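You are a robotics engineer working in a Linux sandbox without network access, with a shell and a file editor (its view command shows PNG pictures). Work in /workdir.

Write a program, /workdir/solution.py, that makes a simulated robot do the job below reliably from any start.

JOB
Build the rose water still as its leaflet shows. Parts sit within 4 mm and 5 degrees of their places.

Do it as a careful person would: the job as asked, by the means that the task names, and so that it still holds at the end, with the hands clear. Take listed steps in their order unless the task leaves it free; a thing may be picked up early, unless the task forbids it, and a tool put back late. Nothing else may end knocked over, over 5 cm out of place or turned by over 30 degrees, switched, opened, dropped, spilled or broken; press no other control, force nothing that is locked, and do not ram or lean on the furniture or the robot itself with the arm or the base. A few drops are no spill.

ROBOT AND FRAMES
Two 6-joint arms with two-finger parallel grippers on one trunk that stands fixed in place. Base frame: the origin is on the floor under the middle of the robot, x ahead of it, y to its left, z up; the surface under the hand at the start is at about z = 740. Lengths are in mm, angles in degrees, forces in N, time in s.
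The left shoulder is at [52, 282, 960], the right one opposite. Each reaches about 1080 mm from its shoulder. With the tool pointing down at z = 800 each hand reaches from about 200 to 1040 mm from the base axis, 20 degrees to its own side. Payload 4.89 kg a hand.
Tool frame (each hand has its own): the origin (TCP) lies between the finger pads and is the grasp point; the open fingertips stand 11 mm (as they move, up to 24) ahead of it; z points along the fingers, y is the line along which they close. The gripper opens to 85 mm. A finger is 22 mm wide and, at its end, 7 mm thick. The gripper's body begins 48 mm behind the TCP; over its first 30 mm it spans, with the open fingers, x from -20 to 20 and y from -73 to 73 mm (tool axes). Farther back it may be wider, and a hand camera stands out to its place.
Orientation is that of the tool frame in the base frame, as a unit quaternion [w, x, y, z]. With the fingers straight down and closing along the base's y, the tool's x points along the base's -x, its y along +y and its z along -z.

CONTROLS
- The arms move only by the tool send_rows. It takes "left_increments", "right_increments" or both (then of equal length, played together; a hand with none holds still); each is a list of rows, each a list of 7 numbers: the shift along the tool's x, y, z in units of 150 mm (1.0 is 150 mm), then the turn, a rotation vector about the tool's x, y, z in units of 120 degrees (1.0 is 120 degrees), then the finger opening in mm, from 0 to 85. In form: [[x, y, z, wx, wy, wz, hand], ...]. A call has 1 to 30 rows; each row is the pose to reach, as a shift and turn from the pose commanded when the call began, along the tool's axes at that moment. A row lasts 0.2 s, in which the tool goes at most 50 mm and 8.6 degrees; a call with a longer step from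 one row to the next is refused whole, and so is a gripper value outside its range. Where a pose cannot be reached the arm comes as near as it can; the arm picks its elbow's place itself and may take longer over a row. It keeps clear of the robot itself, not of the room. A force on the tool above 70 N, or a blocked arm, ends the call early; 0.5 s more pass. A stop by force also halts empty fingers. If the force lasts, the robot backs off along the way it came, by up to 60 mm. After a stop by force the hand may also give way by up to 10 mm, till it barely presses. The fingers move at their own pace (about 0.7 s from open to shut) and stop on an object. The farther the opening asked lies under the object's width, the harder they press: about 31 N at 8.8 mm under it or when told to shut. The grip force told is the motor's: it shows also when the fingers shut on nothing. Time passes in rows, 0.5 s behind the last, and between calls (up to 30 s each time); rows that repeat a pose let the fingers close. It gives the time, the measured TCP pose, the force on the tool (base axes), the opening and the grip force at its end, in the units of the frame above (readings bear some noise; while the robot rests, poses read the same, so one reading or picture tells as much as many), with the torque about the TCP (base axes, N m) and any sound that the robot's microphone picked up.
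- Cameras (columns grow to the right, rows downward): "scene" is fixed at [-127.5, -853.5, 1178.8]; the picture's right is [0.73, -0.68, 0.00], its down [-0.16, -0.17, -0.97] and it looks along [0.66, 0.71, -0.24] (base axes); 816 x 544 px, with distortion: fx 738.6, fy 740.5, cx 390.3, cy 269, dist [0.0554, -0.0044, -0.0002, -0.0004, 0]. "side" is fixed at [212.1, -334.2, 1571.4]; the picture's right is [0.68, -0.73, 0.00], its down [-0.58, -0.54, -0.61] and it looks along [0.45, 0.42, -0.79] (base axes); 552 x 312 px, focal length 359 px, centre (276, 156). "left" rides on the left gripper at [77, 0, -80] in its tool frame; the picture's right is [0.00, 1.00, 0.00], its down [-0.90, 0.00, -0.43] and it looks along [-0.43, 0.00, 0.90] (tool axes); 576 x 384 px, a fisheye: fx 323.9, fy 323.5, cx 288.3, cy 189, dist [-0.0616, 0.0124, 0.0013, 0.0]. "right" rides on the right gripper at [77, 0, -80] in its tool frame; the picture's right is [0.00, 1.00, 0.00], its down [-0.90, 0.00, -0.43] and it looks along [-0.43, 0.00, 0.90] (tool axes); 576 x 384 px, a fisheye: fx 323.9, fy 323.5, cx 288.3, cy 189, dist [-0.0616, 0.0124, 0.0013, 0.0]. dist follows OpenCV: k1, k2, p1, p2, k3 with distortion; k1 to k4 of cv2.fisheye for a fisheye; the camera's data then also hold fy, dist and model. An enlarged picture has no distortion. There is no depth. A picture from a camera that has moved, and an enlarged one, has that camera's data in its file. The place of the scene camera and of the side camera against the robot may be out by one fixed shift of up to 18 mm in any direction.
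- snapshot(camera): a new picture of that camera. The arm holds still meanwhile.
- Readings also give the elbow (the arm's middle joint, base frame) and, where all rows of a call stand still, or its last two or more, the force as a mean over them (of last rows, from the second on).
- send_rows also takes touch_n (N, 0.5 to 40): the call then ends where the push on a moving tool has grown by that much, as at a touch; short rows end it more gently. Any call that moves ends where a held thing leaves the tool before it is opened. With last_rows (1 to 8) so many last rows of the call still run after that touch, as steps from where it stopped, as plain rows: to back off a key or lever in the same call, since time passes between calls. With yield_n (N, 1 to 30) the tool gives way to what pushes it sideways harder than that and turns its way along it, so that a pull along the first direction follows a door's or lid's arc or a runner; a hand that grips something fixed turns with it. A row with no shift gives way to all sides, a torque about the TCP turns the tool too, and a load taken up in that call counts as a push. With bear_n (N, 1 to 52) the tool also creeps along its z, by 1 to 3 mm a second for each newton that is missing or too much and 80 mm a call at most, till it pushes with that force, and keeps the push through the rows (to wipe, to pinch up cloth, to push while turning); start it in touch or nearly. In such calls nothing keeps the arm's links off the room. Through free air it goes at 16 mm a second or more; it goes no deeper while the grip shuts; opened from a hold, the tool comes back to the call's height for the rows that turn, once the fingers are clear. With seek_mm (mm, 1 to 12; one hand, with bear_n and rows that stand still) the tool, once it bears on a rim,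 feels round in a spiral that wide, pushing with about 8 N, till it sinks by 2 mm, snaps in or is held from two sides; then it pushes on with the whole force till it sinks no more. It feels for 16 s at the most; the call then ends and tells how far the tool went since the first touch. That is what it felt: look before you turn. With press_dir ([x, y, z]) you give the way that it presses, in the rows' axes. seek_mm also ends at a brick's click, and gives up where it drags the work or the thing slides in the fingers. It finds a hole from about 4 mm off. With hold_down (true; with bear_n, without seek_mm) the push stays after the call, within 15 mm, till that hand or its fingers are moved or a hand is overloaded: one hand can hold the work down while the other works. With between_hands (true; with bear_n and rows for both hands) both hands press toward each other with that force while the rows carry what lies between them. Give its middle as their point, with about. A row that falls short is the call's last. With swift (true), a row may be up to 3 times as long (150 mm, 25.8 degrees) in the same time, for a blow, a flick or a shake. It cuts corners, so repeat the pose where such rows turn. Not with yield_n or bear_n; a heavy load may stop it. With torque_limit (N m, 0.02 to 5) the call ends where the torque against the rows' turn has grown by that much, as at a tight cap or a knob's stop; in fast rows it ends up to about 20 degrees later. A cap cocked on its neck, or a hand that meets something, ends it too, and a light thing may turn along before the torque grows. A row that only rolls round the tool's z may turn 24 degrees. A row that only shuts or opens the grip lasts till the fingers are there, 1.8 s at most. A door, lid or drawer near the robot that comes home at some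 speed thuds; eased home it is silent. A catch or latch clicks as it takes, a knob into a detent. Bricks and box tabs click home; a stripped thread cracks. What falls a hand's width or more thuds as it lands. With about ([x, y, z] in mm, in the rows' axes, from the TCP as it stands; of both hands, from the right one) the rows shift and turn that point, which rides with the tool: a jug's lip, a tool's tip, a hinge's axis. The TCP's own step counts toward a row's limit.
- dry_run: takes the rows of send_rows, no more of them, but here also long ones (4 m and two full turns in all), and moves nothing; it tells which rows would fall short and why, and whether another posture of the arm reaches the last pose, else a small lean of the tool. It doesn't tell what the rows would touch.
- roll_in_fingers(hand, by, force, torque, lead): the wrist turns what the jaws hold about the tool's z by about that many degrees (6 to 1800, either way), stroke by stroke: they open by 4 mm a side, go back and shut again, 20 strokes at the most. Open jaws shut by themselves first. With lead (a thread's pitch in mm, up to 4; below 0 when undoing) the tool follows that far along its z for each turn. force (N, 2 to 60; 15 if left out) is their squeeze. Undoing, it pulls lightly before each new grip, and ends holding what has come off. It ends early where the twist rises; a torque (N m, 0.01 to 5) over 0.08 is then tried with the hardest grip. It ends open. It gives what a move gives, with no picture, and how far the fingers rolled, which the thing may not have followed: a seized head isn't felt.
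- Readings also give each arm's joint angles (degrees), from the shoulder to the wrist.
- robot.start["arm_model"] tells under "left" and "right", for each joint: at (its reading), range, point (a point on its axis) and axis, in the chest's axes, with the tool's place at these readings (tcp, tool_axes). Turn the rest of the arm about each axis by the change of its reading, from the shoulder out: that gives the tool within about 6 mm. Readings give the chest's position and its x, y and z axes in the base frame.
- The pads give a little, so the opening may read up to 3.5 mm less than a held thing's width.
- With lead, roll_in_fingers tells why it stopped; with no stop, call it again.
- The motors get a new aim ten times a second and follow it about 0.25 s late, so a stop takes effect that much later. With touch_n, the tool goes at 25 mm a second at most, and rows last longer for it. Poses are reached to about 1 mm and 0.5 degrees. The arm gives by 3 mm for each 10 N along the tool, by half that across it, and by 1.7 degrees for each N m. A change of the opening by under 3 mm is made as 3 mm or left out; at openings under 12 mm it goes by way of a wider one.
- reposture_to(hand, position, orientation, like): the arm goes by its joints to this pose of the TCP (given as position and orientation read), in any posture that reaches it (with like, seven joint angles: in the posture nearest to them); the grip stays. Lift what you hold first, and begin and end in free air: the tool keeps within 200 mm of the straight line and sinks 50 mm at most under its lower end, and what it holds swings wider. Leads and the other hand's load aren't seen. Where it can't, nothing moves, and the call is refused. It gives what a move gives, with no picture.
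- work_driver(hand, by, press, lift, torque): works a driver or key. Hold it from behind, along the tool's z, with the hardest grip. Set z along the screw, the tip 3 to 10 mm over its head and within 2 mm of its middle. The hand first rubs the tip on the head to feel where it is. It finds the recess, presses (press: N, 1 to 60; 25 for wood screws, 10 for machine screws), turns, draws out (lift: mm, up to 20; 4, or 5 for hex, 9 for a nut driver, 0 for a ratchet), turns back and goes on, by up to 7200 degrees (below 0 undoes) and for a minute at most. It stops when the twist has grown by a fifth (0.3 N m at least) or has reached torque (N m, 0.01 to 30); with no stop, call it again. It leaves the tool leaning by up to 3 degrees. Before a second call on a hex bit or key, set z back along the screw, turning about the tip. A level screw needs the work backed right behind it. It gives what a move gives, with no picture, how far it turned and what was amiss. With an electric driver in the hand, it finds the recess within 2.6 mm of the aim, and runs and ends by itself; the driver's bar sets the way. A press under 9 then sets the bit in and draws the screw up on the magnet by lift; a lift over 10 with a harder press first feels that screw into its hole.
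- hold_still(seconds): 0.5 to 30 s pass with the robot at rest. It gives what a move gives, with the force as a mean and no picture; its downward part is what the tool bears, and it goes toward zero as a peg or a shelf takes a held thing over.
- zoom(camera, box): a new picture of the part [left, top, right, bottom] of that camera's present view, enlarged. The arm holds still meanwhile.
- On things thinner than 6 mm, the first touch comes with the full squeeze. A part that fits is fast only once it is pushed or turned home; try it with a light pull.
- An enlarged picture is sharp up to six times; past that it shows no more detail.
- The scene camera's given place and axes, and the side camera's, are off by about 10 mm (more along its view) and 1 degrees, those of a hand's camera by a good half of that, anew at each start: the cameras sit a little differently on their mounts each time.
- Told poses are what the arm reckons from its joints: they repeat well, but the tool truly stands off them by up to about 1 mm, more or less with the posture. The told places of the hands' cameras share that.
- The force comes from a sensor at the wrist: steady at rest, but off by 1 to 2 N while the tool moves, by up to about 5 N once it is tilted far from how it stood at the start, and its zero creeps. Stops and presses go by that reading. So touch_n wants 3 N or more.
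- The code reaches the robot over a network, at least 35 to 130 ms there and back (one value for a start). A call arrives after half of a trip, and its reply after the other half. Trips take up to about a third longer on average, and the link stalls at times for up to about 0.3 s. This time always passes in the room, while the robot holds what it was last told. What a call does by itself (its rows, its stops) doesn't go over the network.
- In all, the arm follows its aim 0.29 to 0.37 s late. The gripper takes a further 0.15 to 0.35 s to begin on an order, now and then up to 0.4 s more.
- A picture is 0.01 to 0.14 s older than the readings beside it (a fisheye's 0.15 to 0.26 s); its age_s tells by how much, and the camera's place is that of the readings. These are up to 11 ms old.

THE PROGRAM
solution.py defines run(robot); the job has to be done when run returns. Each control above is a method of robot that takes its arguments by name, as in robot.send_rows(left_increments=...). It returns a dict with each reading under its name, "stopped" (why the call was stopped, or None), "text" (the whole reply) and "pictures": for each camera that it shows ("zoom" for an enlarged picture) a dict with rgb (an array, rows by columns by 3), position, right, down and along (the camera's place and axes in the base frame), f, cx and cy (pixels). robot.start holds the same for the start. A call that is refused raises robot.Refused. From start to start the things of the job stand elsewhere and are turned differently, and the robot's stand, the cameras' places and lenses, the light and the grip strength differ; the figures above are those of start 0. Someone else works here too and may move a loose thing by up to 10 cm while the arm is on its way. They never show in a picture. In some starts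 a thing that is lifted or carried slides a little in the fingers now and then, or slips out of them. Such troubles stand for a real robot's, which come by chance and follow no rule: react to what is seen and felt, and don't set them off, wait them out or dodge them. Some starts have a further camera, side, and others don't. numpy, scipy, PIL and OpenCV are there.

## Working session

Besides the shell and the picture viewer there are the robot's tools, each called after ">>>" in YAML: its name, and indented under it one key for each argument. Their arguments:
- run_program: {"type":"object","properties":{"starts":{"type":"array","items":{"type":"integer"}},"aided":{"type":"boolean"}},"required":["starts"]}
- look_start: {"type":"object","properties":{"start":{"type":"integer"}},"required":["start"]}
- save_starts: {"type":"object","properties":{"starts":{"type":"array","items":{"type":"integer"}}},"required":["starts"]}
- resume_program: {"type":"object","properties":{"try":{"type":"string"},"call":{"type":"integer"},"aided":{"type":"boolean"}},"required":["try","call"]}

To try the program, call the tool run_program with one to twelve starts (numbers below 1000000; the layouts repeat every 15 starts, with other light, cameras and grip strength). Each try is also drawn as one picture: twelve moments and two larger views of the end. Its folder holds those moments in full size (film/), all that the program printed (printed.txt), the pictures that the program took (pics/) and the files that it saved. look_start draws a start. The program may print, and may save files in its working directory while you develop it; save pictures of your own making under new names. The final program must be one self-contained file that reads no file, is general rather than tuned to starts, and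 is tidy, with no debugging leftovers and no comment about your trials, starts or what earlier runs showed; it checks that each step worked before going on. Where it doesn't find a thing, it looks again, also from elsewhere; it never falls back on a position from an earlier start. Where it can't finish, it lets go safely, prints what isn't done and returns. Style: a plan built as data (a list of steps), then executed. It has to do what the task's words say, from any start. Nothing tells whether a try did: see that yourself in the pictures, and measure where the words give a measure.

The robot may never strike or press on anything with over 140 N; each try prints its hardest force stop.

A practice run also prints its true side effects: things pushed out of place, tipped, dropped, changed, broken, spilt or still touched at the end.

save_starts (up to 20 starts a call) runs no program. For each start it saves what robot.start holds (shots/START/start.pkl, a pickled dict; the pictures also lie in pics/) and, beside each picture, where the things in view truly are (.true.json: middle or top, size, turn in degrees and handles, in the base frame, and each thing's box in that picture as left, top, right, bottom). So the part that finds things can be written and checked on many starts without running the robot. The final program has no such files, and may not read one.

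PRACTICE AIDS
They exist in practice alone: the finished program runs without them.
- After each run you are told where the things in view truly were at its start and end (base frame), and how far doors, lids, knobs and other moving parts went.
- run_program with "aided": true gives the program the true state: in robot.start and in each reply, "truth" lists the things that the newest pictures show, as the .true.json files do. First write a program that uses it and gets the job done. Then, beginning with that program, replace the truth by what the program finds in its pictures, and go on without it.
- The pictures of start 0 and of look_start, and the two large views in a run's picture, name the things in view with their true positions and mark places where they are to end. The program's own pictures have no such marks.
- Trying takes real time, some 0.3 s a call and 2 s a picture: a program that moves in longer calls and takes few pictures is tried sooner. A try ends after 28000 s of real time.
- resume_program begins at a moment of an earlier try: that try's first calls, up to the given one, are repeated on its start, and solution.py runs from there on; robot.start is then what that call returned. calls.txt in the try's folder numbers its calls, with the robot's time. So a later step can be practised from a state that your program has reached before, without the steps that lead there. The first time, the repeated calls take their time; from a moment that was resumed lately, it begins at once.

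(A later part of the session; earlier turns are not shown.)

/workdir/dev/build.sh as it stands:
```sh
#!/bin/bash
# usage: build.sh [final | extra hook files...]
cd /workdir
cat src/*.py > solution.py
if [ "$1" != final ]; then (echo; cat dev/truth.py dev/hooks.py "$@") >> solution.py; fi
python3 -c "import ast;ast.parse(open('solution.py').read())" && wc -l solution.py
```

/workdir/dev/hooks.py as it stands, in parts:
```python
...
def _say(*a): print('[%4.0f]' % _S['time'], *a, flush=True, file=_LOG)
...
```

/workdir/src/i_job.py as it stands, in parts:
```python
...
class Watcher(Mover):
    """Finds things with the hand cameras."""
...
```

```bash
cd /workdir && cat src/g_find.py
```

```text
# ---------------------------------------------------------------------------------------------------- finding things

TABLE = 740.0
AREA = (300.0, -650.0), (1250.0, 750.0)
PITCH = 5.0

# Hue, its tolerance and the least saturation of the coloured materials, against the table's grey.
HUES = {"copper": (324, 14, 0.3), "brass": (283, 16, 0.3), "wood": (306, 8, 0.22), "pink": (18, 18, 0.25),
        "teal": (178, 45, 0.1)}


def ramp(value, low, high):
    return np.clip((value - low) / (high - low), 0, 1)


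def blurred(image, sigma):
    return cv2.GaussianBlur(image, (0, 0), sigma)


class Wide(View):
    """A picture of much of the table. Its suits tell, from 0 to 1, how well each pixel suits each material."""

    def study(self, light, steepness):
        light = np.log(light + 8)
        spots = np.stack(np.meshgrid(*np.linspace(*AREA, 50).T, TABLE), axis=-1).reshape(-1, 3)
        columns, rows = self.project(spots[self.sees(spots, [])]).astype(int).T
        light -= np.median(light[rows, columns] if len(rows) > 20 else light.reshape(-1, 3), axis=0)
        red, blue, bright = light[..., 0] - light[..., 1], light[..., 2] - light[..., 1], light.mean(axis=2)
        hue, saturation = np.degrees(np.arctan2(blue, red)), np.hypot(red, blue)
        suits = {name: ramp(np.abs((hue - middle + 180) % 360 - 180), 1.5 * width, 0.7 * width) *
                 ramp(saturation, 0.5 * least, 1.2 * least) for name, (middle, width, least) in HUES.items()}
        grey, edgy = ramp(saturation, 0.35, 0.18), ramp(steepness - 2.5 * self.grain, 0.008, 0.06)
        bold = np.maximum(1 - grey, ramp(bright, -0.6, -0.8)) * (1 - suits["teal"])
        plain = 1 - cv2.dilate(cv2.morphologyEx(bold, cv2.MORPH_OPEN, np.ones((7, 7))), np.ones((11, 11)))
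        suits["wood"] *= ramp(saturation, 0.8, 0.6)
        suits["dark"] = grey * ramp(bright, -0.4, -0.75)
        suits["steel"] = suits["glass"] = ramp(blurred(edgy * plain, 1.5), 0.05, 0.6)
        suits["mesh"] = grey * (0.6 + 0.4 * suits["steel"])
        suits["paper"] = (blurred(bright, 3) - blurred(bright, 10)) / 0.08
        self.suits = Packed(np.dstack([suits[name] for name in MATERIALS]))

    def uncovered(self, placed):
        """A mask of the pixels that show neither the hand nor one of the (shape, frame) things, but for the plate."""
        mask = np.ones(self.size[::-1], np.float32)
        for shape, frame in [*self.own, *placed]:
            for solid, hull in zip(shape.solids, shape.hulls):
                at = self.project(carry(frame, hull))
                if solid is not PLATE and self.holds(at).any():
                    cv2.fillConvexPoly(mask, cv2.convexHull(at[at[:, 0] > -1000].astype(np.int32)), 0)
        return Packed(cv2.erode(mask, np.ones((7, 7)), borderValue=0))


def nearest(views, frame):
    """The few nearest views that have the frame's origin in the picture."""
    showing = [view for view in views if view.sees(frame[None, :3, 3], [])[0]]
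    return sorted(showing, key=lambda view: np.linalg.norm(view.eye - frame[:3, 3]))[:4]


def scattered(points, count):
    """The indices of some of the points that lie far from each other."""
    chosen, gap = [], np.full(len(points), np.inf)
    for _ in range(count):
        chosen.append(np.argmax(gap))
        gap = np.minimum(gap, np.linalg.norm(points - points[chosen[-1]], axis=1))
    return np.array(chosen)


class Evidence:
    """What several wide views agree on: for level planes over the table, how well each spot suits each material."""

    def __init__(self, views, placed, table, area=AREA):
        self.views, self.placed, self.table = views, placed, table
        self.masks = [view.uncovered(placed) for view in views]
        self.spots = np.stack(np.meshgrid(*[np.arange(low, high, PITCH) for low, high in zip(*area)]), axis=-1)
        self.planes = {}

    def plane(self, height):
        """The summed suitability of each material and the number of views that see each spot."""
        if height not in self.planes:
            points = np.insert(self.spots, 2, self.table + height, axis=2)
            total, count = 0, 0
            for view, mask in zip(self.views, self.masks):
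                at = view.project(points)
                seen = mask.at(at)
                total, count = total + view.suits.at(at) * seen[..., None], count + seen
            self.planes[height] = np.abs(np.moveaxis(total, 2, 0)).astype(np.float16, order="C"), count
        return self.planes[height]

    def response(self, points, materials, layer, unseen):
        """For each spot: the mean suitability at the points when they are moved there."""
        total = 0
        for (x, y, z), material in zip(points, materials):
            suits, count = self.plane(max(round(z / layer), 1) * layer)
            mean = (suits[material].astype(np.float32) + 0.7 * unseen) / (count + 0.7)
            move = np.array([[1, 0, -round(x / PITCH)], [0, 1, -round(y / PITCH)]], np.float32)
            total = total + cv2.warpAffine(mean, move, mean.shape[::-1], flags=cv2.INTER_NEAREST)
        return total / len(points)

    def guesses(self, shape, rest):
        """The frames in which a shape, resting in the given way, suits the evidence best."""
        random, coarse = np.random.default_rng(0), 2 if shape.radius > 200 else 1
        covered = shape.hides(shape.points + 0.5 * shape.normals, carry(inverse(rest.frame), [1e4 * UP])[0])
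        tops = np.flatnonzero((shape.normals @ rest.frame[2, :3] > 0.3) & ~covered)
        middle = carry(rest.frame, shape.points[tops]).mean(axis=0) * [1, 1, 0]
        on = carry(rest.frame, shape.points[tops]) - middle
        off = random.choice(on, 2000) + 13 * coarse * random.choice(around(1, 1, 32), 2000)
        off = off[cKDTree(on[:, :2]).query(off[:, :2])[0] > 9 * coarse]
        some, off = scattered(on, 24 * coarse ** 2), off[scattered(off, 20 * coarse)]
        own, main = shape.materials[tops][some], [np.bincount(shape.materials[tops]).argmax()] * len(off)
        scores = np.array([self.response(carry(spin(yaw), on[some]), own, 8 * coarse, 0.0) -
                           0.7 * self.response(carry(spin(yaw), off), main, 8 * coarse, 0.7) for yaw in rest.yaws])
        peaks = np.argwhere((scores > 0.05) & (scores == ndimage.maximum_filter(scores, (3, 5, 5), mode="wrap")))
        frames = []
        for k, row, column in peaks[np.argsort(-scores[tuple(peaks.T)])][:200]:
            frame = pose([*self.spots[row, column], self.table]) @ spin(rest.yaws[k]) @ pose(-middle) @ rest.frame
            if len(frames) < 10 and sum(apart(shape, frame, other) < 40 for other in frames) < 4:
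                frames.append(frame)
        return frames

    def tumbles(self, shape):
        """Frames in any attitude in which a shape suits the evidence, by a random search of many at once."""
        random, some = np.random.default_rng(0), scattered(shape.points, 48)
        material = np.bincount(shape.materials).argmax()
        planes = [self.plane(height) for height in range(0, 128, 8)]
        volume = np.array([(suits[material] + 0.2) / (count + 0.7) for suits, count in planes], np.float32) ** 2
        hull = shape.points[some] - shape.middle
        probes = np.vstack([0.9 * hull, hull + 12 * unit(shape.normals[some] + unit(hull))])

        def score(frames):
            cells = (carry(frames, probes) - [*self.spots[0, 0], self.table]) / [PITCH, PITCH, 8]
            on, off = np.split(ndimage.map_coordinates(volume, cells.T[::-1], order=1, mode="nearest"), 2)
            return on.mean(axis=0) - 0.7 * off.mean(axis=0) + 0.2 * np.minimum(cells[:, :len(hull), 2].min(axis=1), 0)

        likely = volume[1:8].ravel().astype(float) ** 3
        layer, row, column = np.unravel_index(random.choice(len(likely), 6000, p=likely / likely.sum()), volume.shape)
        frames = pose(np.insert(self.spots[row, column], 2, self.table + 8 + 8 * layer, axis=1),
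                      Rotation.from_quat(random.normal(size=(len(row), 4))).as_matrix())
        scores = score(frames)
        for size in np.geomspace(16, 2.5, 60):
            shift, twist = size * random.normal(size=(2, len(frames), 3))
            tries = pose(frames[:, :3, 3] + 0.5 * shift, turn(twist) @ frames[:, :3, :3])
            gains = np.maximum(score(tries) - scores, 0)
            frames[gains > 0], scores = tries[gains > 0], scores + gains
            best = np.argsort(-scores)[:len(scores) * 15 // 16]
            frames, scores = frames[best], scores[best]
        frames = frames @ pose(-shape.middle)
        return frames[scattered(carry(frames, shape.points[some[:3]]).reshape(-1, 9), 16)]

    def agreement(self, shape, frame):
        """How well the colours suit a shape where the views show it."""
        pick = np.linspace(0, len(shape.points) - 1, 120).astype(int)
        points, values = carry(frame, shape.points[pick] + 0.5 * shape.normals[pick]), []
        for view in nearest(self.views, frame):
            seen = view.sees(points, [(shape, frame), *self.placed])
            values.extend(view.suits.at(view.project(points)[None])[0, np.arange(120), shape.materials[pick]][seen])
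        return np.mean(np.abs(values)) if values else 0.0


def apart(shape, first, second):
    """How far a shape's middle is from one frame to another."""
    return np.linalg.norm(carry(first, [shape.middle]) - carry(second, [shape.middle]))


def bulk(name, frame):
    """The spot (x, y) over which most of a thing is."""
    return carry(frame, SHAPES[name].points)[:, :2].mean(axis=0)


def centred(name, rest, yaw, point):
    """The frame of a thing that rests, turned by a yaw, with its bulk over a point."""
    return pose(point) @ spin(yaw) @ pose([*-bulk(name, rest.frame), 0]) @ rest.frame


def overlap(first, second):
    """The share of one (shape, frame) thing's surface that lies within the other's solids."""
    points, inside = carry(inverse(second[1]) @ first[1], first[0].points[::5]), False
    for solid, hull in zip(second[0].solids, second[0].hulls):
        local, corners = carry(inverse(solid.frame), points), carry(inverse(solid.frame), hull)
        inside = inside | np.all((local > corners.min(axis=0) - 1) & (local < corners.max(axis=0) + 1), axis=1)
    return np.mean(inside)


def loose_spread(name, frame, shift, angle, rise=0):
    """How a thing that rests on the table may be off: the turn of a round one that stands does not count."""
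    stands = SYMMETRY.get(name) is ROUND and abs(frame[2, 2]) > 0.99
    return shift, shift, rise, 0, 0, 0 if stands else angle


Find = namedtuple("Find", "quality name frame")


class Scene:
    """What is known of the table: where the things are, which parts are fitted, and what else stands about."""

    def __init__(self):
        self.table = TABLE
        self.frames, self.laid_out, self.last_seen = {}, {}, {}
        self.fitted = []
        self.clutter = np.zeros((0, 3))
        self.doubt = 0.0

    def placed(self, *without):
        """The (shape, frame) of the known things but some. With the base, the fitted parts are left out too."""
        left_out = [*without, *(self.fitted if "base" in without else [])]
        return [(SHAPES[name], frame) for name, frame in self.frames.items() if name not in left_out]

    def riders(self, name, frame):
        """Where the parts that go along with a thing are when it is in a frame: the fitted parts ride on the base."""
        return {part: frame @ inverse(self.frames[name]) @ self.frames[part] for part in self.fitted if name == "base"}

    def match(self, name, guess, views, spreads, load=()):
        """The best fit of a thing and its riders among the other things."""
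        riders = [(SHAPES[part], frame) for part, frame in self.riders(name, guess).items()]
        return best_fit(SHAPES[name], guess, views, [*self.placed(name), *load], spreads, riders=riders)

    def goal(self, step):
        """The frame that the step's part has when it is fitted."""
        own = np.array([joint.point for joint in step.joints], float)
        seats = np.array([carry(self.frames[joint.seat], [joint.seat_point])[0] for joint in step.joints])
        yaws = [np.degrees(np.arctan2(*(ends[-1] - ends[0])[1::-1])) for ends in (seats, own)]
        return pose(seats.mean(axis=0)) @ spin(yaws[0] - yaws[1]) @ pose(-own.mean(axis=0))

    def put(self, name, frame):
        self.frames.update({name: frame, **self.riders(name, frame)})

    def forget(self, name):
        self.last_seen[name] = self.frames.pop(name)
        self.fitted = [other for other in self.fitted if other != name]

    def has_room(self, name, frame):
        thing = SHAPES[name], frame
        return all(max(overlap(thing, other), overlap(other, thing)) < 0.35 for other in self.placed(name))

    def rests(self, name):
        """The ways in which a thing may rest. A part that was lost may have fallen."""
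        return [LAID_OUT[name], *(FALLEN.get(name, []) if name in self.last_seen else [])]

    def grounded(self, name, frame):
        """A frame on the table, lifted onto the still's plate if a part there would be over it."""
        if name in FALLEN and "base" in self.frames:
            middle = carry(inverse(self.frames["base"]) @ frame, [SHAPES[name].middle])[0]
            return shifted(frame, np.all(np.abs(middle[:2]) < PLATE.half[:2]) * PLATE_TOP * UP)
        return frame

    def guesses(self, evidence, name):
        """Frames in which a thing may be, each with how far it may be off."""
        shape, rests = SHAPES[name], self.rests(name)
        for rest in rests:
            for frame in evidence.guesses(shape, rest):
                shift, angle = 3 + shape.radius / 35, 0.45 * np.ptp(rest.yaws[:2])
                yield self.grounded(name, frame), loose_spread(name, frame, shift, angle)
        for frame in evidence.tumbles(shape) if len(rests) > 1 else []:
            yield frame, (5, 5, 5, 12, 12, 12)

    def frames_at(self, name, spot):
        """The frames in which a thing may rest with its bulk over a spot (x, y)."""
        frames = [self.grounded(name, centred(name, rest, yaw, [*spot, self.table]))
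                  for rest in self.rests(name) for yaw in rest.yaws]
        return [frame for frame in frames if self.has_room(name, frame)]

    def finds(self, evidence, names):
        """Where things may be, going by their colours and edges, the most convincing find first."""
        finds = []
        for name in names:
            for guess, spread in self.guesses(evidence, name):
                views = nearest(evidence.views, guess)
                if len(views) > 1 and self.has_room(name, guess):
                    frame, support, _ = fit(SHAPES[name], guess, views, self.placed(name), spread)
                    finds.append(Find(support * min(evidence.agreement(SHAPES[name], frame) / 0.65, 1), name, frame))
        return sorted(finds, key=lambda find: -find.quality)

    def likelihood(self, find, reach):
        """A find's quality, which counts for half at a reach from where the thing was last seen."""
        strayed = apart(SHAPES[find.name], self.last_seen.get(find.name, find.frame), find.frame)
        return find.quality / (1 + strayed / reach)

    def search(self, views, names, least):
        """Looks for things and takes the most convincing finds that do not stand in each other's way."""
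        evidence = Evidence(views, [], self.table)
        for quality, name, frame in self.finds(evidence, [name for name in names if name not in self.frames]):
            if quality > least and name not in self.frames and self.has_room(name, frame):
                self.put(name, frame)

    def calibrate(self, arms, views):
        names = [name for name in self.frames if name != "leaflet"]
        placed, rise = calibrate_on_things(arms, views, [(SHAPES[name], self.frames[name]) for name in names])
        self.table += rise
        self.frames = {name: shifted(frame, rise * UP) for name, frame in self.frames.items()}
        self.frames.update({name: frame for name, (_, frame) in zip(names, placed)})

    def add_stand(self, views, part):
        """Adds the block or rest under a part, if the part is laid out on one."""
        name, seat, yaws = STANDS[part]
        if part in self.frames and self.frames[part][2, 2] > 0.99:
            guesses = self.frames[part] @ spin(np.array(yaws)) @ pose(-np.array(seat))
            views, spread = nearest(views, guesses[0]), (1, 1, 0, 0, 0, 6 * (len(yaws) > 1))
            if views and abs(guesses[0][2, 3] - self.table) < 4:
                fits = [fit(SHAPES[name], guess, views, self.placed(name), spread) for guess in guesses]
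                self.put(name, max(fits, key=lambda found: found.support).frame)

    def map_clutter(self, views):
        """Notes where the views agree that something stands on the table that is none of the known things."""
        evidence, solid, points = Evidence(views, self.placed(), self.table), True, []
        for height in range(16, 90, 12):
            suits, count = evidence.plane(height)
            solid = solid & (count > 1.5) & (suits[:MATERIALS.index("glass")].sum(axis=0) > 0.7 * count)
            solid = ndimage.binary_opening(solid, np.ones((2, 2)))
            points.append(np.insert(evidence.spots[solid], 2, self.table + height, axis=1))
        self.clutter = np.vstack(points)
        self.clear_clutter()

    def clear_clutter(self):
        """Drops the clutter that the known things account for."""
        known = np.vstack([carry(frame, shape.points) for shape, frame in self.placed()] + [UP])
        self.clutter = self.clutter[cKDTree(known[:, :2]).query(self.clutter[:, :2], distance_upper_bound=40)[0] > 30]
```

```bash
cd /workdir && cat src/f_view.py src/e_kit.py
```

```text
# ---------------------------------------------------------------------------------------------------- pictures

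class Packed:
    """An image with values from -limit to limit, kept in whole numbers to save memory."""

    def __init__(self, image, limit=1.0, kind=np.uint8):
        self.zero = np.iinfo(kind).max // 2
        self.scale = np.float32(limit / self.zero)
        self.image = (np.clip(image, -limit, limit) / self.scale + self.zero + 0.5).astype(kind)

    def at(self, pixels):
        """The values at pixel positions (an array of rows by columns by 2)."""
        values = cv2.remap(self.image, pixels.astype(np.float32), None, cv2.INTER_LINEAR, None, cv2.BORDER_REPLICATE)
        return (values.astype(np.float32) - self.zero) * self.scale


def held(load, tool):
    """A list with the (shape, frame) of a hand's load, if it has one."""
    return [(SHAPES[load.name], tool @ load.frame)] if load else []


class Camera:
    """The geometry of a hand camera's picture, with the hand as it stood and what it held."""

    def __init__(self, picture, arm, load=None):
        self.arm, self.load, self.tool, self.fingers = arm, load, arm.tool, gripper(round(arm.width, 1))
        self.size = np.array(np.shape(picture["rgb"])[1::-1])
        axes = np.column_stack([picture["right"], picture["down"], picture["along"]])
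        self.told = pose(picture["position"], Rotation.from_matrix(axes).as_matrix())
        self.focal = np.array([picture["f"], picture.get("fy", picture["f"])])
        self.fisheye = picture["dist"] if picture.get("model") == "fisheye" else None
        self.centre = np.array([picture["cx"], picture["cy"]]) - 0.5

    def at(self, tool):
        """This camera with the hand, as it is now, at another pose."""
        other = copy.copy(self)
        other.told, other.tool = tool @ inverse(self.tool) @ self.told, tool
        other.load, other.fingers = self.arm.load, gripper(round(self.arm.width, 1))
        return other

    @property
    def own(self):
        return [(self.fingers, self.tool), *held(self.load, self.tool)]

    @property
    def frame(self):
        return self.told @ self.arm.mount

    @property
    def eye(self):
        return self.frame[:3, 3]

    def project(self, points):
        local = carry(inverse(self.frame), points)
        flat = local[..., :2] / np.maximum(local[..., 2:], 1.0)
        if self.fisheye is not None:
            radius = np.maximum(np.linalg.norm(flat, axis=-1, keepdims=True), 1e-9)
            angle = np.arctan(radius)
            flat = flat / radius * angle * np.polyval([*self.fisheye[::-1], 1], angle ** 2)
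        return np.where(local[..., 2:] > 1, flat * self.focal + self.centre, -1000)

    def holds(self, at, border=3):
        return np.all((at > border) & (at < self.size - 1 - border), axis=-1)

    def sees(self, points, blockers):
        """Which points lie in the picture with neither the hand nor a (shape, frame) in front of them."""
        seen = self.holds(self.project(points))
        for shape, frame in [*self.own, *blockers]:
            if seen.any():
                back = inverse(frame)
                seen[seen] = ~shape.hides(carry(back, points[seen]), carry(back, [self.eye])[0])
        return seen

    def outline(self, shape, frame, others):
        """Points and tangents of the edges of a shape that show in this view."""
        points, tangents, normals = shape.edges(carry(inverse(frame), [self.eye])[0])
        seen = self.sees(carry(frame, points + 0.4 * normals), [(shape, frame), *others])
        return carry(frame, points[seen]), tangents[seen] @ frame[:3, :3].T


class View(Camera):
    """A picture, kept as the slopes of its brightness."""

    def __init__(self, picture, arm, load=None):
        super().__init__(picture, arm, load)
        light = cv2.GaussianBlur(np.asarray(picture["rgb"], np.float32), (0, 0), 0.8)
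        level = cv2.GaussianBlur(light.mean(axis=2), (0, 0), 8)[..., None] + 30
        slopes = np.dstack([cv2.Scharr(light, -1, dx, 1 - dx, scale=1 / 32) / level for dx in (1, 0)])
        steepness = np.linalg.norm(slopes, axis=2)
        self.slopes, self.grain = Packed(slopes, 4.0, np.uint16), float(np.percentile(steepness, 35))
        self.study(light, steepness)

    def study(self, light, steepness):
        """Keeps what else is wanted of the picture."""


Trace = namedtuple("Trace", "points gain noise offsets weights")


def trace(view, shape, frame, others, reach):
    """For each point of a shape's outline: the picture's edges within a reach (mm) across it, and by how many pixels
    the point moves across for each mm along the base's axes."""
    points, tangents = view.outline(shape, frame, others)
    if not len(points):
        return Trace(points, points, np.zeros(0), np.zeros((0, 6)), np.zeros((0, 6)))
    at = view.project(points)
    moves = np.stack([view.project(points + 0.1 * axis) - at for axis in np.eye(3)], axis=2) / 0.1
    along = unit(np.einsum("nij,nj->ni", moves, tangents))
    across = along[:, ::-1] * [1, -1]
    gain = np.einsum("ni,nij->nj", across, moves)
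    scale = np.linalg.norm(gain, axis=1)
    span = int(reach * np.median(scale)) + 4
    steps = np.arange(-span, span + 1)
    slopes = view.slopes.at(at[:, None] + steps[:, None] * across[:, None]).reshape(len(at), len(steps), 2, 3)
    steep, askew = (np.linalg.norm(np.einsum("nsjc,nj->nsc", slopes, way), axis=2) for way in (across, along))
    before, here, after = steep[:, :-2], steep[:, 1:-1], steep[:, 2:]
    peak = (here > before) & (here >= after) & (askew[:, 1:-1] < 0.55 * here)
    strength = np.maximum(here - 2 * view.grain, 0) * peak
    weights = strength / (strength + 0.018)
    offsets = steps[1:-1] + peak * 0.5 * (before - after) / np.minimum(before - 2 * here + after, -1e-9)
    best = np.argsort(-weights * (1.5 - np.abs(offsets) / span), axis=1)[:, :6]
    offsets, weights = np.take_along_axis(offsets, best, 1), np.take_along_axis(weights, best, 1)
    return Trace(points, gain, np.hypot(0.6, 0.2 * scale), offsets, weights)


def joined(traces):
    return Trace(*map(np.concatenate, zip(*traces)))


def leverage(found, pivot):
    """How many pixels each traced point moves for a shift (mm) and a turn (degrees) in the pivot's axes."""
    twist = np.cross(found.points - pivot[:3, 3], found.gain) * np.radians(1)
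    return np.hstack([found.gain @ pivot[:3, :3], twist @ pivot[:3, :3]])


def nudge(step, pivot=np.eye(4)):
    return pivot @ pose(step[:3], turn(step[3:])) @ inverse(pivot)


def closeness(found, moved, slack):
    """How well each of the picture's edges agrees with its point once that has moved by so many pixels."""
    width = np.hypot(found.noise, slack * np.linalg.norm(found.gain, axis=1))[:, None]
    return found.weights * np.exp(-0.5 * ((found.offsets - moved[..., None]) / width) ** 2)


def settle(found, lever, spread, gone, step, slacks):
    """Refines a step so that the outline lies on the picture's edges, mindful of the spread that was expected and of
    the way already gone."""
    for slack in np.repeat(slacks, 3):
        near = closeness(found, lever @ step, slack)
        share = near / (near.sum(axis=1, keepdims=True) + 0.08)
        trust = 0.1 / (found.noise ** 2 + (slack * np.linalg.norm(found.gain, axis=1)) ** 2)
        normal = lever.T @ (lever * (trust * share.sum(axis=1))[:, None]) + np.diag(1 / spread ** 2)
        step = np.linalg.solve(normal, lever.T @ (trust * np.sum(share * found.offsets, axis=1)) - gone / spread ** 2)
    return step


def align(measure, spread, sway, search=True):
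    """Finds the step, of about the given spread, that lays outlines on the pictures' edges, and tells how well and at
    how many points the edges support them. measure(step, reach) gives the trace and its leverage; sway is how far the
    outlines may be off (mm)."""
    spread = np.maximum(spread, 1e-3)
    gone = np.zeros(len(spread))
    for share in (1, 0.3, 0):
        found, lever = measure(gone, 1 + 2.2 * share * sway)
        if len(lever) < 12:
            return 0 * gone, 0.0, len(lever)
        step, slack = 0 * gone, 0.2 * share * sway
        if search and share:
            few = np.linspace(0, len(lever) - 1, min(len(lever), 160)).astype(int)
            tries = SCATTER[:int(share * 4 * 6 ** min(np.sum(spread > 0.7), 3.3))] * spread * share
            sample = Trace(*(part[few] for part in found))
            scores = closeness(sample, tries @ lever[few].T, slack).max(axis=2).mean(axis=1)
            step = tries[np.argmax(scores - 0.004 * np.sum(((gone + tries) / spread) ** 2, axis=1))]
        step = settle(found, lever, spread, gone, step, [slack, slack / 2])
        gone = gone + step
    return gone, closeness(found, lever @ step, 0.1).max(axis=1).mean(), len(lever)


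Fit = namedtuple("Fit", "frame support count")
SCATTER = np.vstack([np.zeros(6), np.random.default_rng(0).normal(size=(1500, 6))])


def fit(shape, frame, views, others, spread, pivot=None, riders=()):
    """Lays a shape, and the (shape, frame) things that ride on it, on the edges in the views. It may move by about the
    spread: three shifts and three turns in the pivot's axes, by default the base's through the shape's middle."""
    pivot = pose(carry(frame, [shape.middle])[0]) if pivot is None else pivot

    def measure(step, reach):
        things = [(thing, nudge(step, pivot) @ at) for thing, at in [(shape, frame), *riders]]
        found = joined([trace(view, *thing, [*things[:i], *things[i + 1:], *others], reach)
                        for view in views for i, thing in enumerate(things)])
        return found, leverage(found, nudge(step, pivot) @ pivot)

    sway = np.hypot(max(spread[:3]), np.radians(max(spread[3:])) * shape.radius)
    step, support, count = align(measure, spread, sway)
    return Fit(nudge(step, pivot) @ frame, support, count)


def best_fit(shape, frame, views, others, spreads, pivot=None, riders=()):
    """The fit with the least of some growing spreads, unless a greater one suits the edges clearly better."""
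    fits = [fit(shape, frame, views, others, spread, pivot, riders) for spread in spreads]
    return fits[np.argmax([found.support - 0.03 * i for i, found in enumerate(fits)])]


def climb(shape, found, views, others):
    """Fits a shape anew in all directions, from where the last fit left it, for as long as that gains support."""
    while True:
        better = best_fit(shape, found.frame, views, others, [(3, 3, 4, 6, 6, 6), (8, 8, 3, 10, 10, 20)])
        if better.support < found.support + 0.02:
            return found
        found = better


def calibrate_on_pads(arm, views):
    """Finds where the camera sits on the hand from where it shows the finger pads: the best fit of many guesses."""
    def fitted(guess):
        def measure(step, reach):
            arm.mount = nudge(step) @ pose(guess)
            traces = [trace(view, view.fingers, view.tool, [], reach) for view in views]
            return joined(traces), np.vstack([-leverage(found, view.frame) for found, view in zip(traces, views)])

        step, support, count = align(measure, (5, 5, 5, 0.1, 0.1, 0.1), 5)
        return Fit(nudge(step) @ pose(guess), support, count)

    guesses = itertools.product((-10, 0, 10), (-10, 0, 10), range(-24, 25, 8))
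    arm.mount = max(map(fitted, guesses), key=lambda found: found.support).frame


def calibrate_on_things(arms, views, placed):
    """Refines the cameras' mounts and the frames of (shape, frame) things on the table together, and gives by how much
    the table is higher than was thought."""
    mounts = [arm.mount for arm in arms]
    first = 6 * len(arms) + 1

    def moved(step):
        for i, (arm, mount) in enumerate(zip(arms, mounts)):
            arm.mount = mount @ nudge(step[6 * i:6 * i + 6])
        return [(shape, nudge([x, y, step[first - 1], 0, 0, yaw], pose(frame[:3, 3])) @ frame)
                for (shape, frame), (x, y, yaw) in zip(placed, step[first:].reshape(-1, 3))]

    def measure(step, reach):
        now, traces, levers = moved(step), [], []
        for view in views:
            for i, (shape, frame) in enumerate(now + [(view.fingers, view.tool)]):
                found = trace(view, shape, frame, now[:i] + now[i + 1:], reach)
                lever, camera = np.zeros((len(found.points), len(step))), 6 * arms.index(view.arm)
                lever[:, camera:camera + 6] = -leverage(found, view.frame)
                if i < len(now):
                    own = leverage(found, pose(frame[:3, 3]))
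                    lever[:, first - 1], lever[:, first + 3 * i:first + 3 * i + 3] = own[:, 2], own[:, [0, 1, 5]]
                traces.append(found)
                levers.append(lever)
        return joined(traces), np.vstack(levers)

    step = align(measure, [3, 3, 3, 1, 1, 1] * len(arms) + [2] + [4, 4, 3] * len(placed), 5, search=False)[0]
    return moved(step), step[first - 1]


# ---------------------------------------------------------------------------------------------------- the kit

BURNER, RING = pose((-62, 0, 0)), pose((68, 0, 0))
RISER, OUTLET = pose((-65, 0, 0)), pose((65, 0, 0))
SHELF_FACES = np.eye(4), pose(8 * UP, turn([0, 180, 0]))
PLATE_TOP = 14
PLATE = Slab("teal", (-125, -65, 2), (125, 65, PLATE_TOP), rounding=3.0)


def socket(height):
    """The profile of a neck that takes an end of the swan neck."""
    return [(11.4, height), (9.1, height), (7.3, height - 2), (7.3, height - 15, SOFT), (0, height - 15)]


def mouth(height):
    """The profile of the wide mouth of the boiler and of the column."""
    return [(28.4, height), (27.5, height, SOFT), (25.8, height - 2)]


def foot(radius, height=0):
    return [(radius - 1, height, SOFT), (radius, height + 1, SOFT)]


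def leaflet_solids():
    face = pose((0, -97, 0), turn([60.3, 0, 0]))
    lines = [((u - 1.2, 13, 0), (u + 1.2, 274, 0.1)) for u in range(-200, 201, 100)]
    lines += [((-200, v - 1.2, 0), (200, v + 1.2, 0.1)) for v in (13, 100, 187, 274)]
    return [Slab("paper", (-210, 4, -3), (210, 305, 0), face),
            Slab("paper", (-210, 0, -3), (210, 270, 0), pose((0, 96, 0), turn([99.5, 0, 0])), edged=False),
            Slab("paper", (107, 29, 0), (195, 76, 0.1), face, rounding=2.0),
            *[Slab("paper", low, high, face, rounding=2.0) for low, high in lines]]


SHAPES = {
    "base": Shape([
        PLATE,
        Lathe("dark", [(52, 14), (52, 36), (46.3, 36), (43.4, 33), (43.4, 28.3), (0, 28.3)], BURNER),
        Lathe("brass", [(26, 14), (25.2, 14), (25.3, 20), (22.4, 20), (20.6, 18), (20.6, 14), (20, 14)], RING),
        *[Lathe("brass", [(6.5, 14), (6.5, 100), (4, 100, SOFT), (4, 114, SOFT), (2.5, 116), (0, 116)], post)
          for post in pose([(68, -48, 0), (68, 48, 0)])]]),
    "boiler": Shape([Lathe("copper", [(0, 0), (41.5, 0, SOFT), (42.8, 1.5, SOFT), (42.8, 35.8), (28.4, 50), *mouth(65),
                                      (25.8, 50, SOFT), (40, 36, SOFT), (40, 3, SOFT), (0, 3)])]),
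    "column": Shape([Lathe("copper", [(19.5, 0), *foot(25.2), (25.2, 8, SOFT), (28.4, 8), *mouth(48), (25.8, 14),
                                      (19.5, 14), (19.5, 0)])]),
    "dome": Shape([Lathe("copper", [(0, 0), *foot(25.2), (25.2, 8, SOFT), (28.4, 8, SOFT), (29.1, 17, SOFT),
                                    (28.3, 26, SOFT), (24.5, 31.5, SOFT), (19, 38, SOFT), (11.4, 43), *socket(58)])]),
    "basket": Shape([Lathe("mesh", [(0, 0), *foot(24.6), (24.6, 24), (22.8, 24), (22.8, 16)]),
                     Lathe("pink", [(22.8, 16), (0, 16)]),
                     Lathe("mesh", [(2.4, 16), (2.4, 37, SOFT), (7, 37, SOFT), (7, 49, SOFT), (6, 50), (0, 50)])]),
    "flask": Shape([Lathe("glass", [(0, 0), (20, 0, SOFT), (20, 12.5), (20, 28.3), (19.9, 36), (18.1, 36),
                                    (10.5, 45, SOFT), (10.4, 55), (8, 55), (8, 45)])]),
    "funnel": Shape([Lathe("pink", [(4.3, 0), *foot(7.1), (7.1, 12, SOFT), (11, 12, SOFT), (11.2, 14, SOFT), (17, 22),
                                    (17, 30), (14.8, 30), (14.8, 22), (4.3, 13.5, SOFT), (4.3, 0)])]),
    "shelf": Shape([Slab("dark", (-27, -60, 0), (27, 60, 8), rounding=8.0),
                    *[hoop("dark", radius, 8, face @ pose((0, y, 0)))
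                      for radius, y in ((18.6, 0), (4.6, -48), (4.6, 48)) for face in SHELF_FACES]]),
    "cup": Shape([Lathe("brass", [(0, 0), *foot(18), (18, 6, SOFT), *foot(28.4, 6), (28.4, 56), (25.7, 56),
                                  (25.7, 10, SOFT), (0, 10)])]),
    "coil": Shape([Lathe("copper", [(0, 0), (3.5, 0, SOFT), (3.5, 20, SOFT), (13, 20, SOFT), (13, 23)]),
                   Lathe("copper", [(19.5, 27), (19.5, 60)]), Lathe("copper", [(19, 61), (14, 61)]),
                   Lathe("copper", [(0, 67), (11.4, 67), *socket(84)])]),
    "neck": Shape([
        Lathe("copper", [(0, -11), (6.8, -11, SOFT), (6.8, 0)], RISER),
        Lathe("brass", [(6.8, 0), (10.4, 0), (10.4, 5), (9, 5)], RISER),
        Lathe("copper", [(9, 5), (9, 35), (5, 35), (3, 33), (3, 10, SOFT), (0, 10)], RISER),
        Lathe("copper", [(0, -19), (6.8, -19, SOFT), (6.8, -8)], OUTLET),
        Lathe("brass", [(6.8, -8), (10.4, -8), (10.4, -3), (5.5, -3)], OUTLET),
        *pipe("copper", 5.6, [(-56, 19.7), (-1.5, 28.3), (62, 22), (65, 17), (65, -3)])]),
    "thermometer": Shape([
        Lathe("steel", [(0, 0), (1, 0, SOFT), (2.5, 2, SOFT), (2.5, 36, SOFT), (6, 36), (6, 40, SOFT), (15, 40, SOFT),
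                        (16, 41), (16, 51), (15, 52, SOFT), (14, 52), (0, 52)])], spacing=2.0),
    "neck block": Shape([Slab("wood", (-100, -22, 0), (100, 22, 42), rounding=2.0),
                         Lathe("wood", [(15, 42), (15, 50), (0, 50)], pose((-80, 0, 0)))]),
    "coil block": Shape([Slab("wood", (-55, -22, 0), (55, 22, 42), rounding=2.0)]),
    "shelf rest": Shape([Slab("wood", (-22, -50, 0), (22, 50, 12), edged=False)]),
    "leaflet": Shape(leaflet_solids(), spacing=8.0),
}

ROUND = spin(np.arange(0, 360, 15))
SYMMETRY = dict.fromkeys(["boiler", "column", "dome", "basket", "flask", "funnel", "cup", "coil", "thermometer"], ROUND)
SYMMETRY["shelf"] = np.array([face @ spin(yaw) for face in SHELF_FACES for yaw in (0, 180)])
SYMMETRY["neck"] = np.eye(4)[None]

Rest = namedtuple("Rest", "frame yaws")


def resting(name, tilt=0, step=360, span=(0, 360), lift=0):
    """A way for a thing to rest on the table, tilted about its x axis, and the turns in which to look for it."""
    tilted = pose(rotation=turn([tilt, 0, 0]))
    lowest = carry(tilted, SHAPES[name].points)[:, 2].min() if tilt else 0
    return Rest(shifted(tilted, (lift - lowest) * UP), np.arange(*span, step))


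# How the things are laid out, and how else a part may come to lie.
LAID_OUT = {name: resting(name) for name in ("boiler", "column", "dome", "basket", "flask", "funnel", "cup")}
LAID_OUT.update({
    "base": resting("base", step=10),
    "leaflet": resting("leaflet", step=5, span=(-135, -44)),
    "neck": resting("neck", step=10, lift=50),
    "coil": resting("coil", lift=22),
    "shelf": resting("shelf", step=10, span=(0, 180), lift=12),
    "thermometer": resting("thermometer", 71, step=20)})
FALLEN = {name: [resting(name, tilt, step=360 if tilt == 180 else 20) for tilt in tilts] for name, tilts in {
    "boiler": [90, 116], "column": [90, 180], "dome": [90, 117], "basket": [90, 125], "flask": [90, 117],
    "funnel": [90, 66, 180], "cup": [90, 180], "coil": [90], "neck": [90, -90], "thermometer": [90, 180]}.items()}
FALLEN["shelf"] = [resting("shelf", step=10, span=(0, 180))]

# What some parts are laid out on: the stand, where the part sits on it, and how the stand may be turned under it.
STANDS = {"neck": ("neck block", (-15, 0, 50), [0]), "shelf": ("shelf rest", (0, 0, 12), [0]),
          "coil": ("coil block", (-28, 0, 22), range(0, 360, 15))}

Grip = namedtuple("Grip", "tool width cost")
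LEANS = 0, 15, -15, 30, -30, 45, -45, 60, -60, 75, -75, 90
PAD_DEPTH = 7.0


def grips(width, low, leans=LEANS, site=np.eye(4), cost=0.0):
    """Grips across the z axis of a site on a part, leaning about the closing line, with the pads' ends at a height."""
    found = []
    for lean in leans:
        rise = low + 5 + (PAD_DEPTH - 5) * np.cos(np.radians(lean)) + 6 * abs(np.sin(np.radians(lean)))
        tool = site @ pose(rise * UP, turn([0, 180 - lean, 0])) @ pose((PAD_DEPTH - fingertip(width)) * UP)
        found.append(Grip(tool, width, cost + abs(lean) / 100))
    return found


def foot_grips(width, low, height):
    """Grips from the side of a part's foot, for a part of this height that has fallen."""
    return grips(width, low, (45, -45, 60, -60, 75, -75), pose(height * UP, turn([180, 0, 0])))


def end_grips(length):
    """Grips on both ends of a part that lies too close to something to be taken by its sides."""
    return [grips(length, -PAD_DEPTH, [0], pose(length / 2 * UP, turn([about, 0, 0])), 3)[0] for about in (90, -90)]


def pipe_grips(x, z, slope, about, leans, cost):
    """Grips from all round on a spot of the swan neck's pipe. Those from the side may be shallow."""
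    ways = [(roll, -10) for roll in range(-90, 91, 15)] + [(roll, -4.5) for roll in (-90, -75, 75, 90)]
    return [grip for roll, low in ways for grip in
            grips(11.4, low, leans, pose((x, 0, z), turn([0, -slope, 0]) @ turn([roll, 0, 0])) @ spin(about),
                  cost + abs(roll) / 60 + (low + 10) / 8)]


GRIPS = {
    "boiler": grips(56.8, 51.5) + end_grips(65),
    "column": grips(56.8, 26) + foot_grips(56.8, 20, 48) + end_grips(48),
    "dome": grips(22.8, 44.5) + grips(58.0, 10, cost=3) + foot_grips(58.0, 32, 58),
    "basket": grips(14.0, 37.5) + grips(49.2, 3, cost=3) + foot_grips(49.2, 27, 50),
    "flask": grips(20.8, 45.5) + grips(40.0, 14, cost=3) + foot_grips(40.0, 24, 55) + end_grips(55),
    "funnel": grips(34.0, 17) + foot_grips(14.2, 20, 30) + foot_grips(34.0, 0, 30),
    "shelf": [grip for low, y, cost in [(-4, 0, 0), (2.5, 0, 1), (2.5, 30, 4), (2.5, -30, 4)]
              for grip in grips(54.0, low, LEANS[:9], pose((0, y, 0)) @ spin(90), cost)],
    "cup": grips(56.8, 32) + foot_grips(56.8, 28, 56) + end_grips(56),
    "coil": grips(22.8, 68.5) + grips(39.0, 35, cost=3) + foot_grips(39.0, 30, 84),
    "neck": (pipe_grips(-5, 27.5, 0, 0, LEANS[:5], 0) + pipe_grips(-5, 27.5, 0, 180, LEANS[:5], 0) +
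             pipe_grips(-28, 24.1, 9, 0, (20, 35), 1) + pipe_grips(30, 25.2, -5.7, 180, (20, 35), 1)),
    "thermometer": (grips(32.0, 36, (40, 50, 60, 70)) + grips(32.0, 36, (-40, -55, -70, 80, 90), cost=2) +
                    foot_grips(32.0, 2.5, 52) + grips(5.0, 11, (70, -70, 90, -90), cost=4)),
}

# The leaflet's steps. The part goes so deep into its seats; then, in each joint, a point of the part lies on a point
# of a thing that is already in place.
Joint = namedtuple("Joint", "point seat seat_point")
Step = namedtuple("Step", "part depth joints")
PLAN = [
    Step("boiler", 8, [Joint((0, 0, 0), "base", (-62, 0, 28))]),
    Step("flask", 6, [Joint((0, 0, 0), "base", (68, 0, 14))]),
    Step("column", 8, [Joint((0, 0, 8), "boiler", (0, 0, 65))]),
    Step("funnel", 12, [Joint((0, 0, 12), "flask", (0, 0, 55))]),
    Step("basket", 37, [Joint((0, 0, 0), "column", (0, 0, 11))]),
    Step("dome", 8, [Joint((0, 0, 8), "column", (0, 0, 48))]),
    Step("shelf", 16, [Joint((0, -48, 0), "base", (68, -48, 100)), Joint((0, 48, 0), "base", (68, 48, 100))]),
    Step("cup", 6, [Joint((0, 0, 6.7), "shelf", (0, 0, 8))]),
    Step("coil", 20, [Joint((0, 0, 20.3), "cup", (0, 0, 10))]),
    Step("neck", 11, [Joint((-65, 0, 0), "dome", (0, 0, 58)), Joint((65, 0, -8), "coil", (0, 0, 84))]),
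    Step("thermometer", 34, [Joint((0, 0, 34), "neck", (-65, 0, 35))]),
]
```

```bash
cd /workdir && cat >> dev/h_resume.py <<'EOF'
def _winit(self, robot, _orig=Watcher.__init__):
    pics = {}
    for hand in ('left', 'right', 'scene'):
        r = robot.snapshot(camera=hand); pics.update(r['pictures'])
    robot.start = {**robot.start, 'pictures': pics}
    _say('keys', list(robot.start))
    _orig(self, robot)
Watcher.__init__ = _winit
EOF
sed -n 1,60p src/c_arm.py; dev/build.sh dev/h_resume.py; ls runs | tail -8
```

```text
class Arm:
    """Drives one arm and keeps track of its commanded pose."""

    FAST, STEADY, SLOW = (44.0, 8.0), (28.0, 6.0), (10.0, 2.5)

    def __init__(self, robot, hand):
        self.robot, self.hand = robot, hand
        self.linkage = Linkage(robot.start, hand)
        self.reading = robot.start
        self.aim = self.tool
        self.opening = 85.0
        self.mount = np.eye(4)
        self.load = None

    @property
    def tool(self):
        w, x, y, z = self.reading[self.hand + "_orientation"]
        return pose(self.reading[self.hand + "_position"], Rotation.from_quat([x, y, z, w]).as_matrix())

    @property
    def width(self):
        return float(np.clip(self.reading[self.hand + "_width"], 0, 85))

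    @property
    def force(self):
        return np.array(self.reading[self.hand + "_contact_force"], float)

    def play(self, tools, rest, **options):
        """Plays the poses as the rows of one call and tells whether it ran to its end."""
        steps = inverse(self.aim) @ tools
        rows = np.column_stack([steps[:, :3, 3] / 150, turn_vector(steps[:, :3, :3]) / 120,
                                np.full(len(steps), self.opening)]).tolist()
        self.reading = self.robot.send_rows(**{self.hand + "_increments": rows + rows[-1:] * rest}, **options)
        self.aim = self.tool if self.reading["stopped"] else tools[-1]
        return not self.reading["stopped"]

    def send(self, tools):
        """Plays the poses in free air, makes up a small miss, and tells whether the hand got to the last of them."""
        goal = tools[-1]
        for _ in range(2):
            if not self.play(tools, 2):
                return False
            if not self.is_at(goal, 1.2, 0.7):
                self.rest()
            if self.is_at(goal, 2.0, 1.0) or not self.is_at(goal, 15.0, 5.0):
                break
            tools = sweep(self.aim, goal, 5.0, 2.0)
        return self.is_at(goal, 3.5, 1.5)

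    def rest(self):
        self.reading = self.robot.hold_still(seconds=0.6)
        self.aim = self.tool

    def is_at(self, tool, distance, angle):
        return alike(tool, self.tool, distance, angle)

    def follow(self, tools, pace):
        """Goes along closely spaced poses, starting and ending gently."""
        tools = np.concatenate([self.aim[None], tools])
2179 solution.py
024_start132
024_start133
024_start134
024_start135
024_start136
024_start137
024_start207
025_start131
```

>>> resume_program:
  try: "024_start131"
  call: 227
  aided: true

```text
start 131: the program ran to its end; ended at 669 s after 63 calls; force stops 0; side effects: none; picture: runs/026_start131/film.png
truly, at the start (base frame, mm): still base middle [849.0, 92.0, 798.0], turned -89.0 degrees; boiler middle [695.0, 73.0, 772.0], turned 75.0 degrees; column middle [734.0, 328.0, 764.0], turned -70.0 degrees; petal basket middle [652.0, 272.0, 765.0], turned 83.0 degrees; dome middle [810.0, 448.0, 769.0], turned 172.0 degrees; flask middle [756.0, -123.0, 767.0], turned -108.0 degrees; funnel middle [689.0, -198.0, 755.0], turned -178.0 degrees; cooler shelf middle [791.0, -258.0, 756.0], turned -95.0 degrees; cooler cup middle [638.0, -45.0, 768.0], turned -68.0 degrees; cooling coil middle [917.0, -92.0, 804.0], turned -88.0 degrees; thermometer middle [946.0, -232.0, 750.0], turned -106.0 degrees; swan neck middle [907.0, 355.0, 798.0], turned -95.0 degrees; neck block middle [906.0, 340.0, 765.0], turned -95.0 degrees; shelf rest middle [791.0, -258.0, 746.0], turned -95.0 degrees; drive gear middle [815.0, 645.0, 774.0], turned -90.0 degrees; coil block middle [918.0, -120.0, 761.0], turned -88.0 degrees
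truly, at the end (base frame, mm): still base middle [849.0, 92.0, 798.0], turned -89.0 degrees; boiler middle [850.0, 153.0, 800.0], turned 75.0 degrees; column middle [850.0, 153.0, 849.0], turned -85.0 degrees; dome middle [850.0, 153.0, 894.0], turned 142.0 degrees; flask middle [851.0, 23.0, 781.0], turned -94.0 degrees; funnel middle [851.0, 23.0, 812.0], turned -178.0 degrees; cooler shelf middle [850.0, 24.0, 844.0], turned -89.0 degrees; cooler cup middle [849.0, 24.0, 869.0], turned -65.0 degrees; cooling coil middle [850.0, 23.0, 889.0], turned -70.0 degrees; thermometer middle [946.0, -232.0, 750.0], turned -106.0 degrees; swan neck middle [907.0, 355.0, 798.0], turned -95.0 degrees; tray middle [720.0, -685.0, 754.0], turned -90.0 degrees
Cannot go on: collected.
Not fitted: coil, neck, thermometer.
```

>>> resume_program:
  try: "024_start133"
  call: 258
  aided: true

```text
start 133: the program ran to its end; ended at 750 s after 61 calls; force stops 0; side effects: none; picture: runs/027_start133/film.png
truly, at the start (base frame, mm): still base middle [755.0, 93.0, 798.0], turned -90.0 degrees; boiler middle [588.0, 490.0, 772.0], turned -84.0 degrees; column middle [531.0, 188.0, 764.0], turned -13.0 degrees; petal basket middle [635.0, 324.0, 765.0], turned -64.0 degrees; dome middle [867.0, 217.0, 769.0], turned 179.0 degrees; flask middle [637.0, -59.0, 767.0], turned 75.0 degrees; funnel middle [563.0, -102.0, 755.0], turned -172.0 degrees; cooler shelf middle [590.0, -251.0, 756.0], turned -97.0 degrees; cooler cup middle [740.0, -327.0, 768.0], turned -147.0 degrees; cooling coil middle [830.0, -145.0, 804.0], turned -101.0 degrees; thermometer middle [564.0, -35.0, 750.0], turned -136.0 degrees; swan neck middle [791.0, 394.0,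 798.0], turned -61.0 degrees; shelf rest middle [590.0, -251.0, 746.0], turned -97.0 degrees; neck block middle [798.0, 381.0, 765.0], turned -61.0 degrees; coil block middle [825.0, -173.0, 761.0], turned -101.0 degrees
truly, at the end (base frame, mm): still base middle [755.0, 93.0, 798.0], turned -90.0 degrees; boiler middle [756.0, 155.0, 800.0], turned -114.0 degrees; column middle [756.0, 155.0, 849.0], turned -13.0 degrees; petal basket middle [756.0, 156.0, 861.0], turned -80.0 degrees; dome middle [757.0, 156.0, 894.0], turned 164.0 degrees; flask middle [756.0, 26.0, 781.0], turned 75.0 degrees; funnel middle [757.0, 25.0, 812.0], turned -157.0 degrees; cooler shelf middle [756.0, 25.0, 844.0], turned -90.0 degrees; cooler cup middle [756.0, 26.0, 869.0], turned -117.0 degrees; cooling coil middle [757.0, 28.0, 905.0], turned -28.0 degrees; thermometer middle [564.0, -35.0, 750.0], turned -136.0 degrees; swan neck middle [791.0, 394.0, 798.0], turned -61.0 degrees; tray middle [620.0, -685.0, 754.0], turned -90.0 degrees; end cap middle [640.0, 715.0, 747.0], turned -90.0 degrees; bush middle [640.0, 770.0, 744.0], turned -90.0 degrees; drive gear middle [715.0, 645.0, 774.0], turned -90.0 degrees
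Cannot go on: collected.
Not fitted: coil, neck, thermometer.
```

>>> resume_program:
  try: "024_start132"
  call: 261
  aided: true

```text
start 132: the program ran to its end; ended at 727 s after 59 calls; force stops 0; side effects: none; picture: runs/028_start132/film.png
truly, at the start (base frame, mm): still base middle [849.0, 89.0, 798.0], turned -83.0 degrees; boiler middle [783.0, 372.0, 772.0], turned 14.0 degrees; column middle [678.0, 177.0, 764.0], turned -70.0 degrees; petal basket middle [544.0, 221.0, 765.0], turned 105.0 degrees; dome middle [686.0, 519.0, 769.0], turned 18.0 degrees; flask middle [572.0, -88.0, 767.0], turned -53.0 degrees; funnel middle [657.0, -32.0, 755.0], turned -57.0 degrees; cooler shelf middle [654.0, -225.0, 756.0], turned -93.0 degrees; cooler cup middle [962.0, -268.0, 768.0], turned -35.0 degrees; cooling coil middle [851.0, -114.0, 804.0], turned -81.0 degrees; thermometer middle [808.0, -280.0, 750.0], turned 118.0 degrees; swan neck middle [932.0, 401.0, 798.0], turned -92.0 degrees; shelf rest middle [654.0, -225.0, 746.0], turned -93.0 degrees; neck block middle [931.0, 386.0, 765.0], turned -92.0 degrees; coil block middle [855.0, -142.0, 761.0], turned -81.0 degrees; drive gear middle [765.0, 645.0, 774.0], turned -90.0 degrees
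truly, at the end (base frame, mm): still base middle [849.0, 89.0, 798.0], turned -83.0 degrees; boiler middle [842.0, 151.0, 800.0], turned 61.0 degrees; column middle [842.0, 151.0, 849.0], turned -69.0 degrees; petal basket middle [843.0, 151.0, 861.0], turned 105.0 degrees; dome middle [843.0, 151.0, 894.0], turned -12.0 degrees; flask middle [858.0, 22.0, 781.0], turned -36.0 degrees; funnel middle [858.0, 21.0, 812.0], turned -42.0 degrees; cooler shelf middle [858.0, 22.0, 844.0], turned -83.0 degrees; cooler cup middle [866.0, 27.0, 875.0], turned -35.0 degrees; cooling coil middle [851.0, -114.0, 804.0], turned -81.0 degrees; thermometer middle [808.0, -280.0, 750.0], turned 118.0 degrees; swan neck middle [932.0, 401.0, 798.0], turned -92.0 degrees; tray middle [670.0, -685.0, 754.0], turned -90.0 degrees; end cap middle [690.0, 715.0, 747.0], turned -90.0 degrees; bush middle [690.0, 770.0, 744.0], turned -90.0 degrees
Cannot go on: collected.
Not fitted: cup, coil, neck, thermometer.
```

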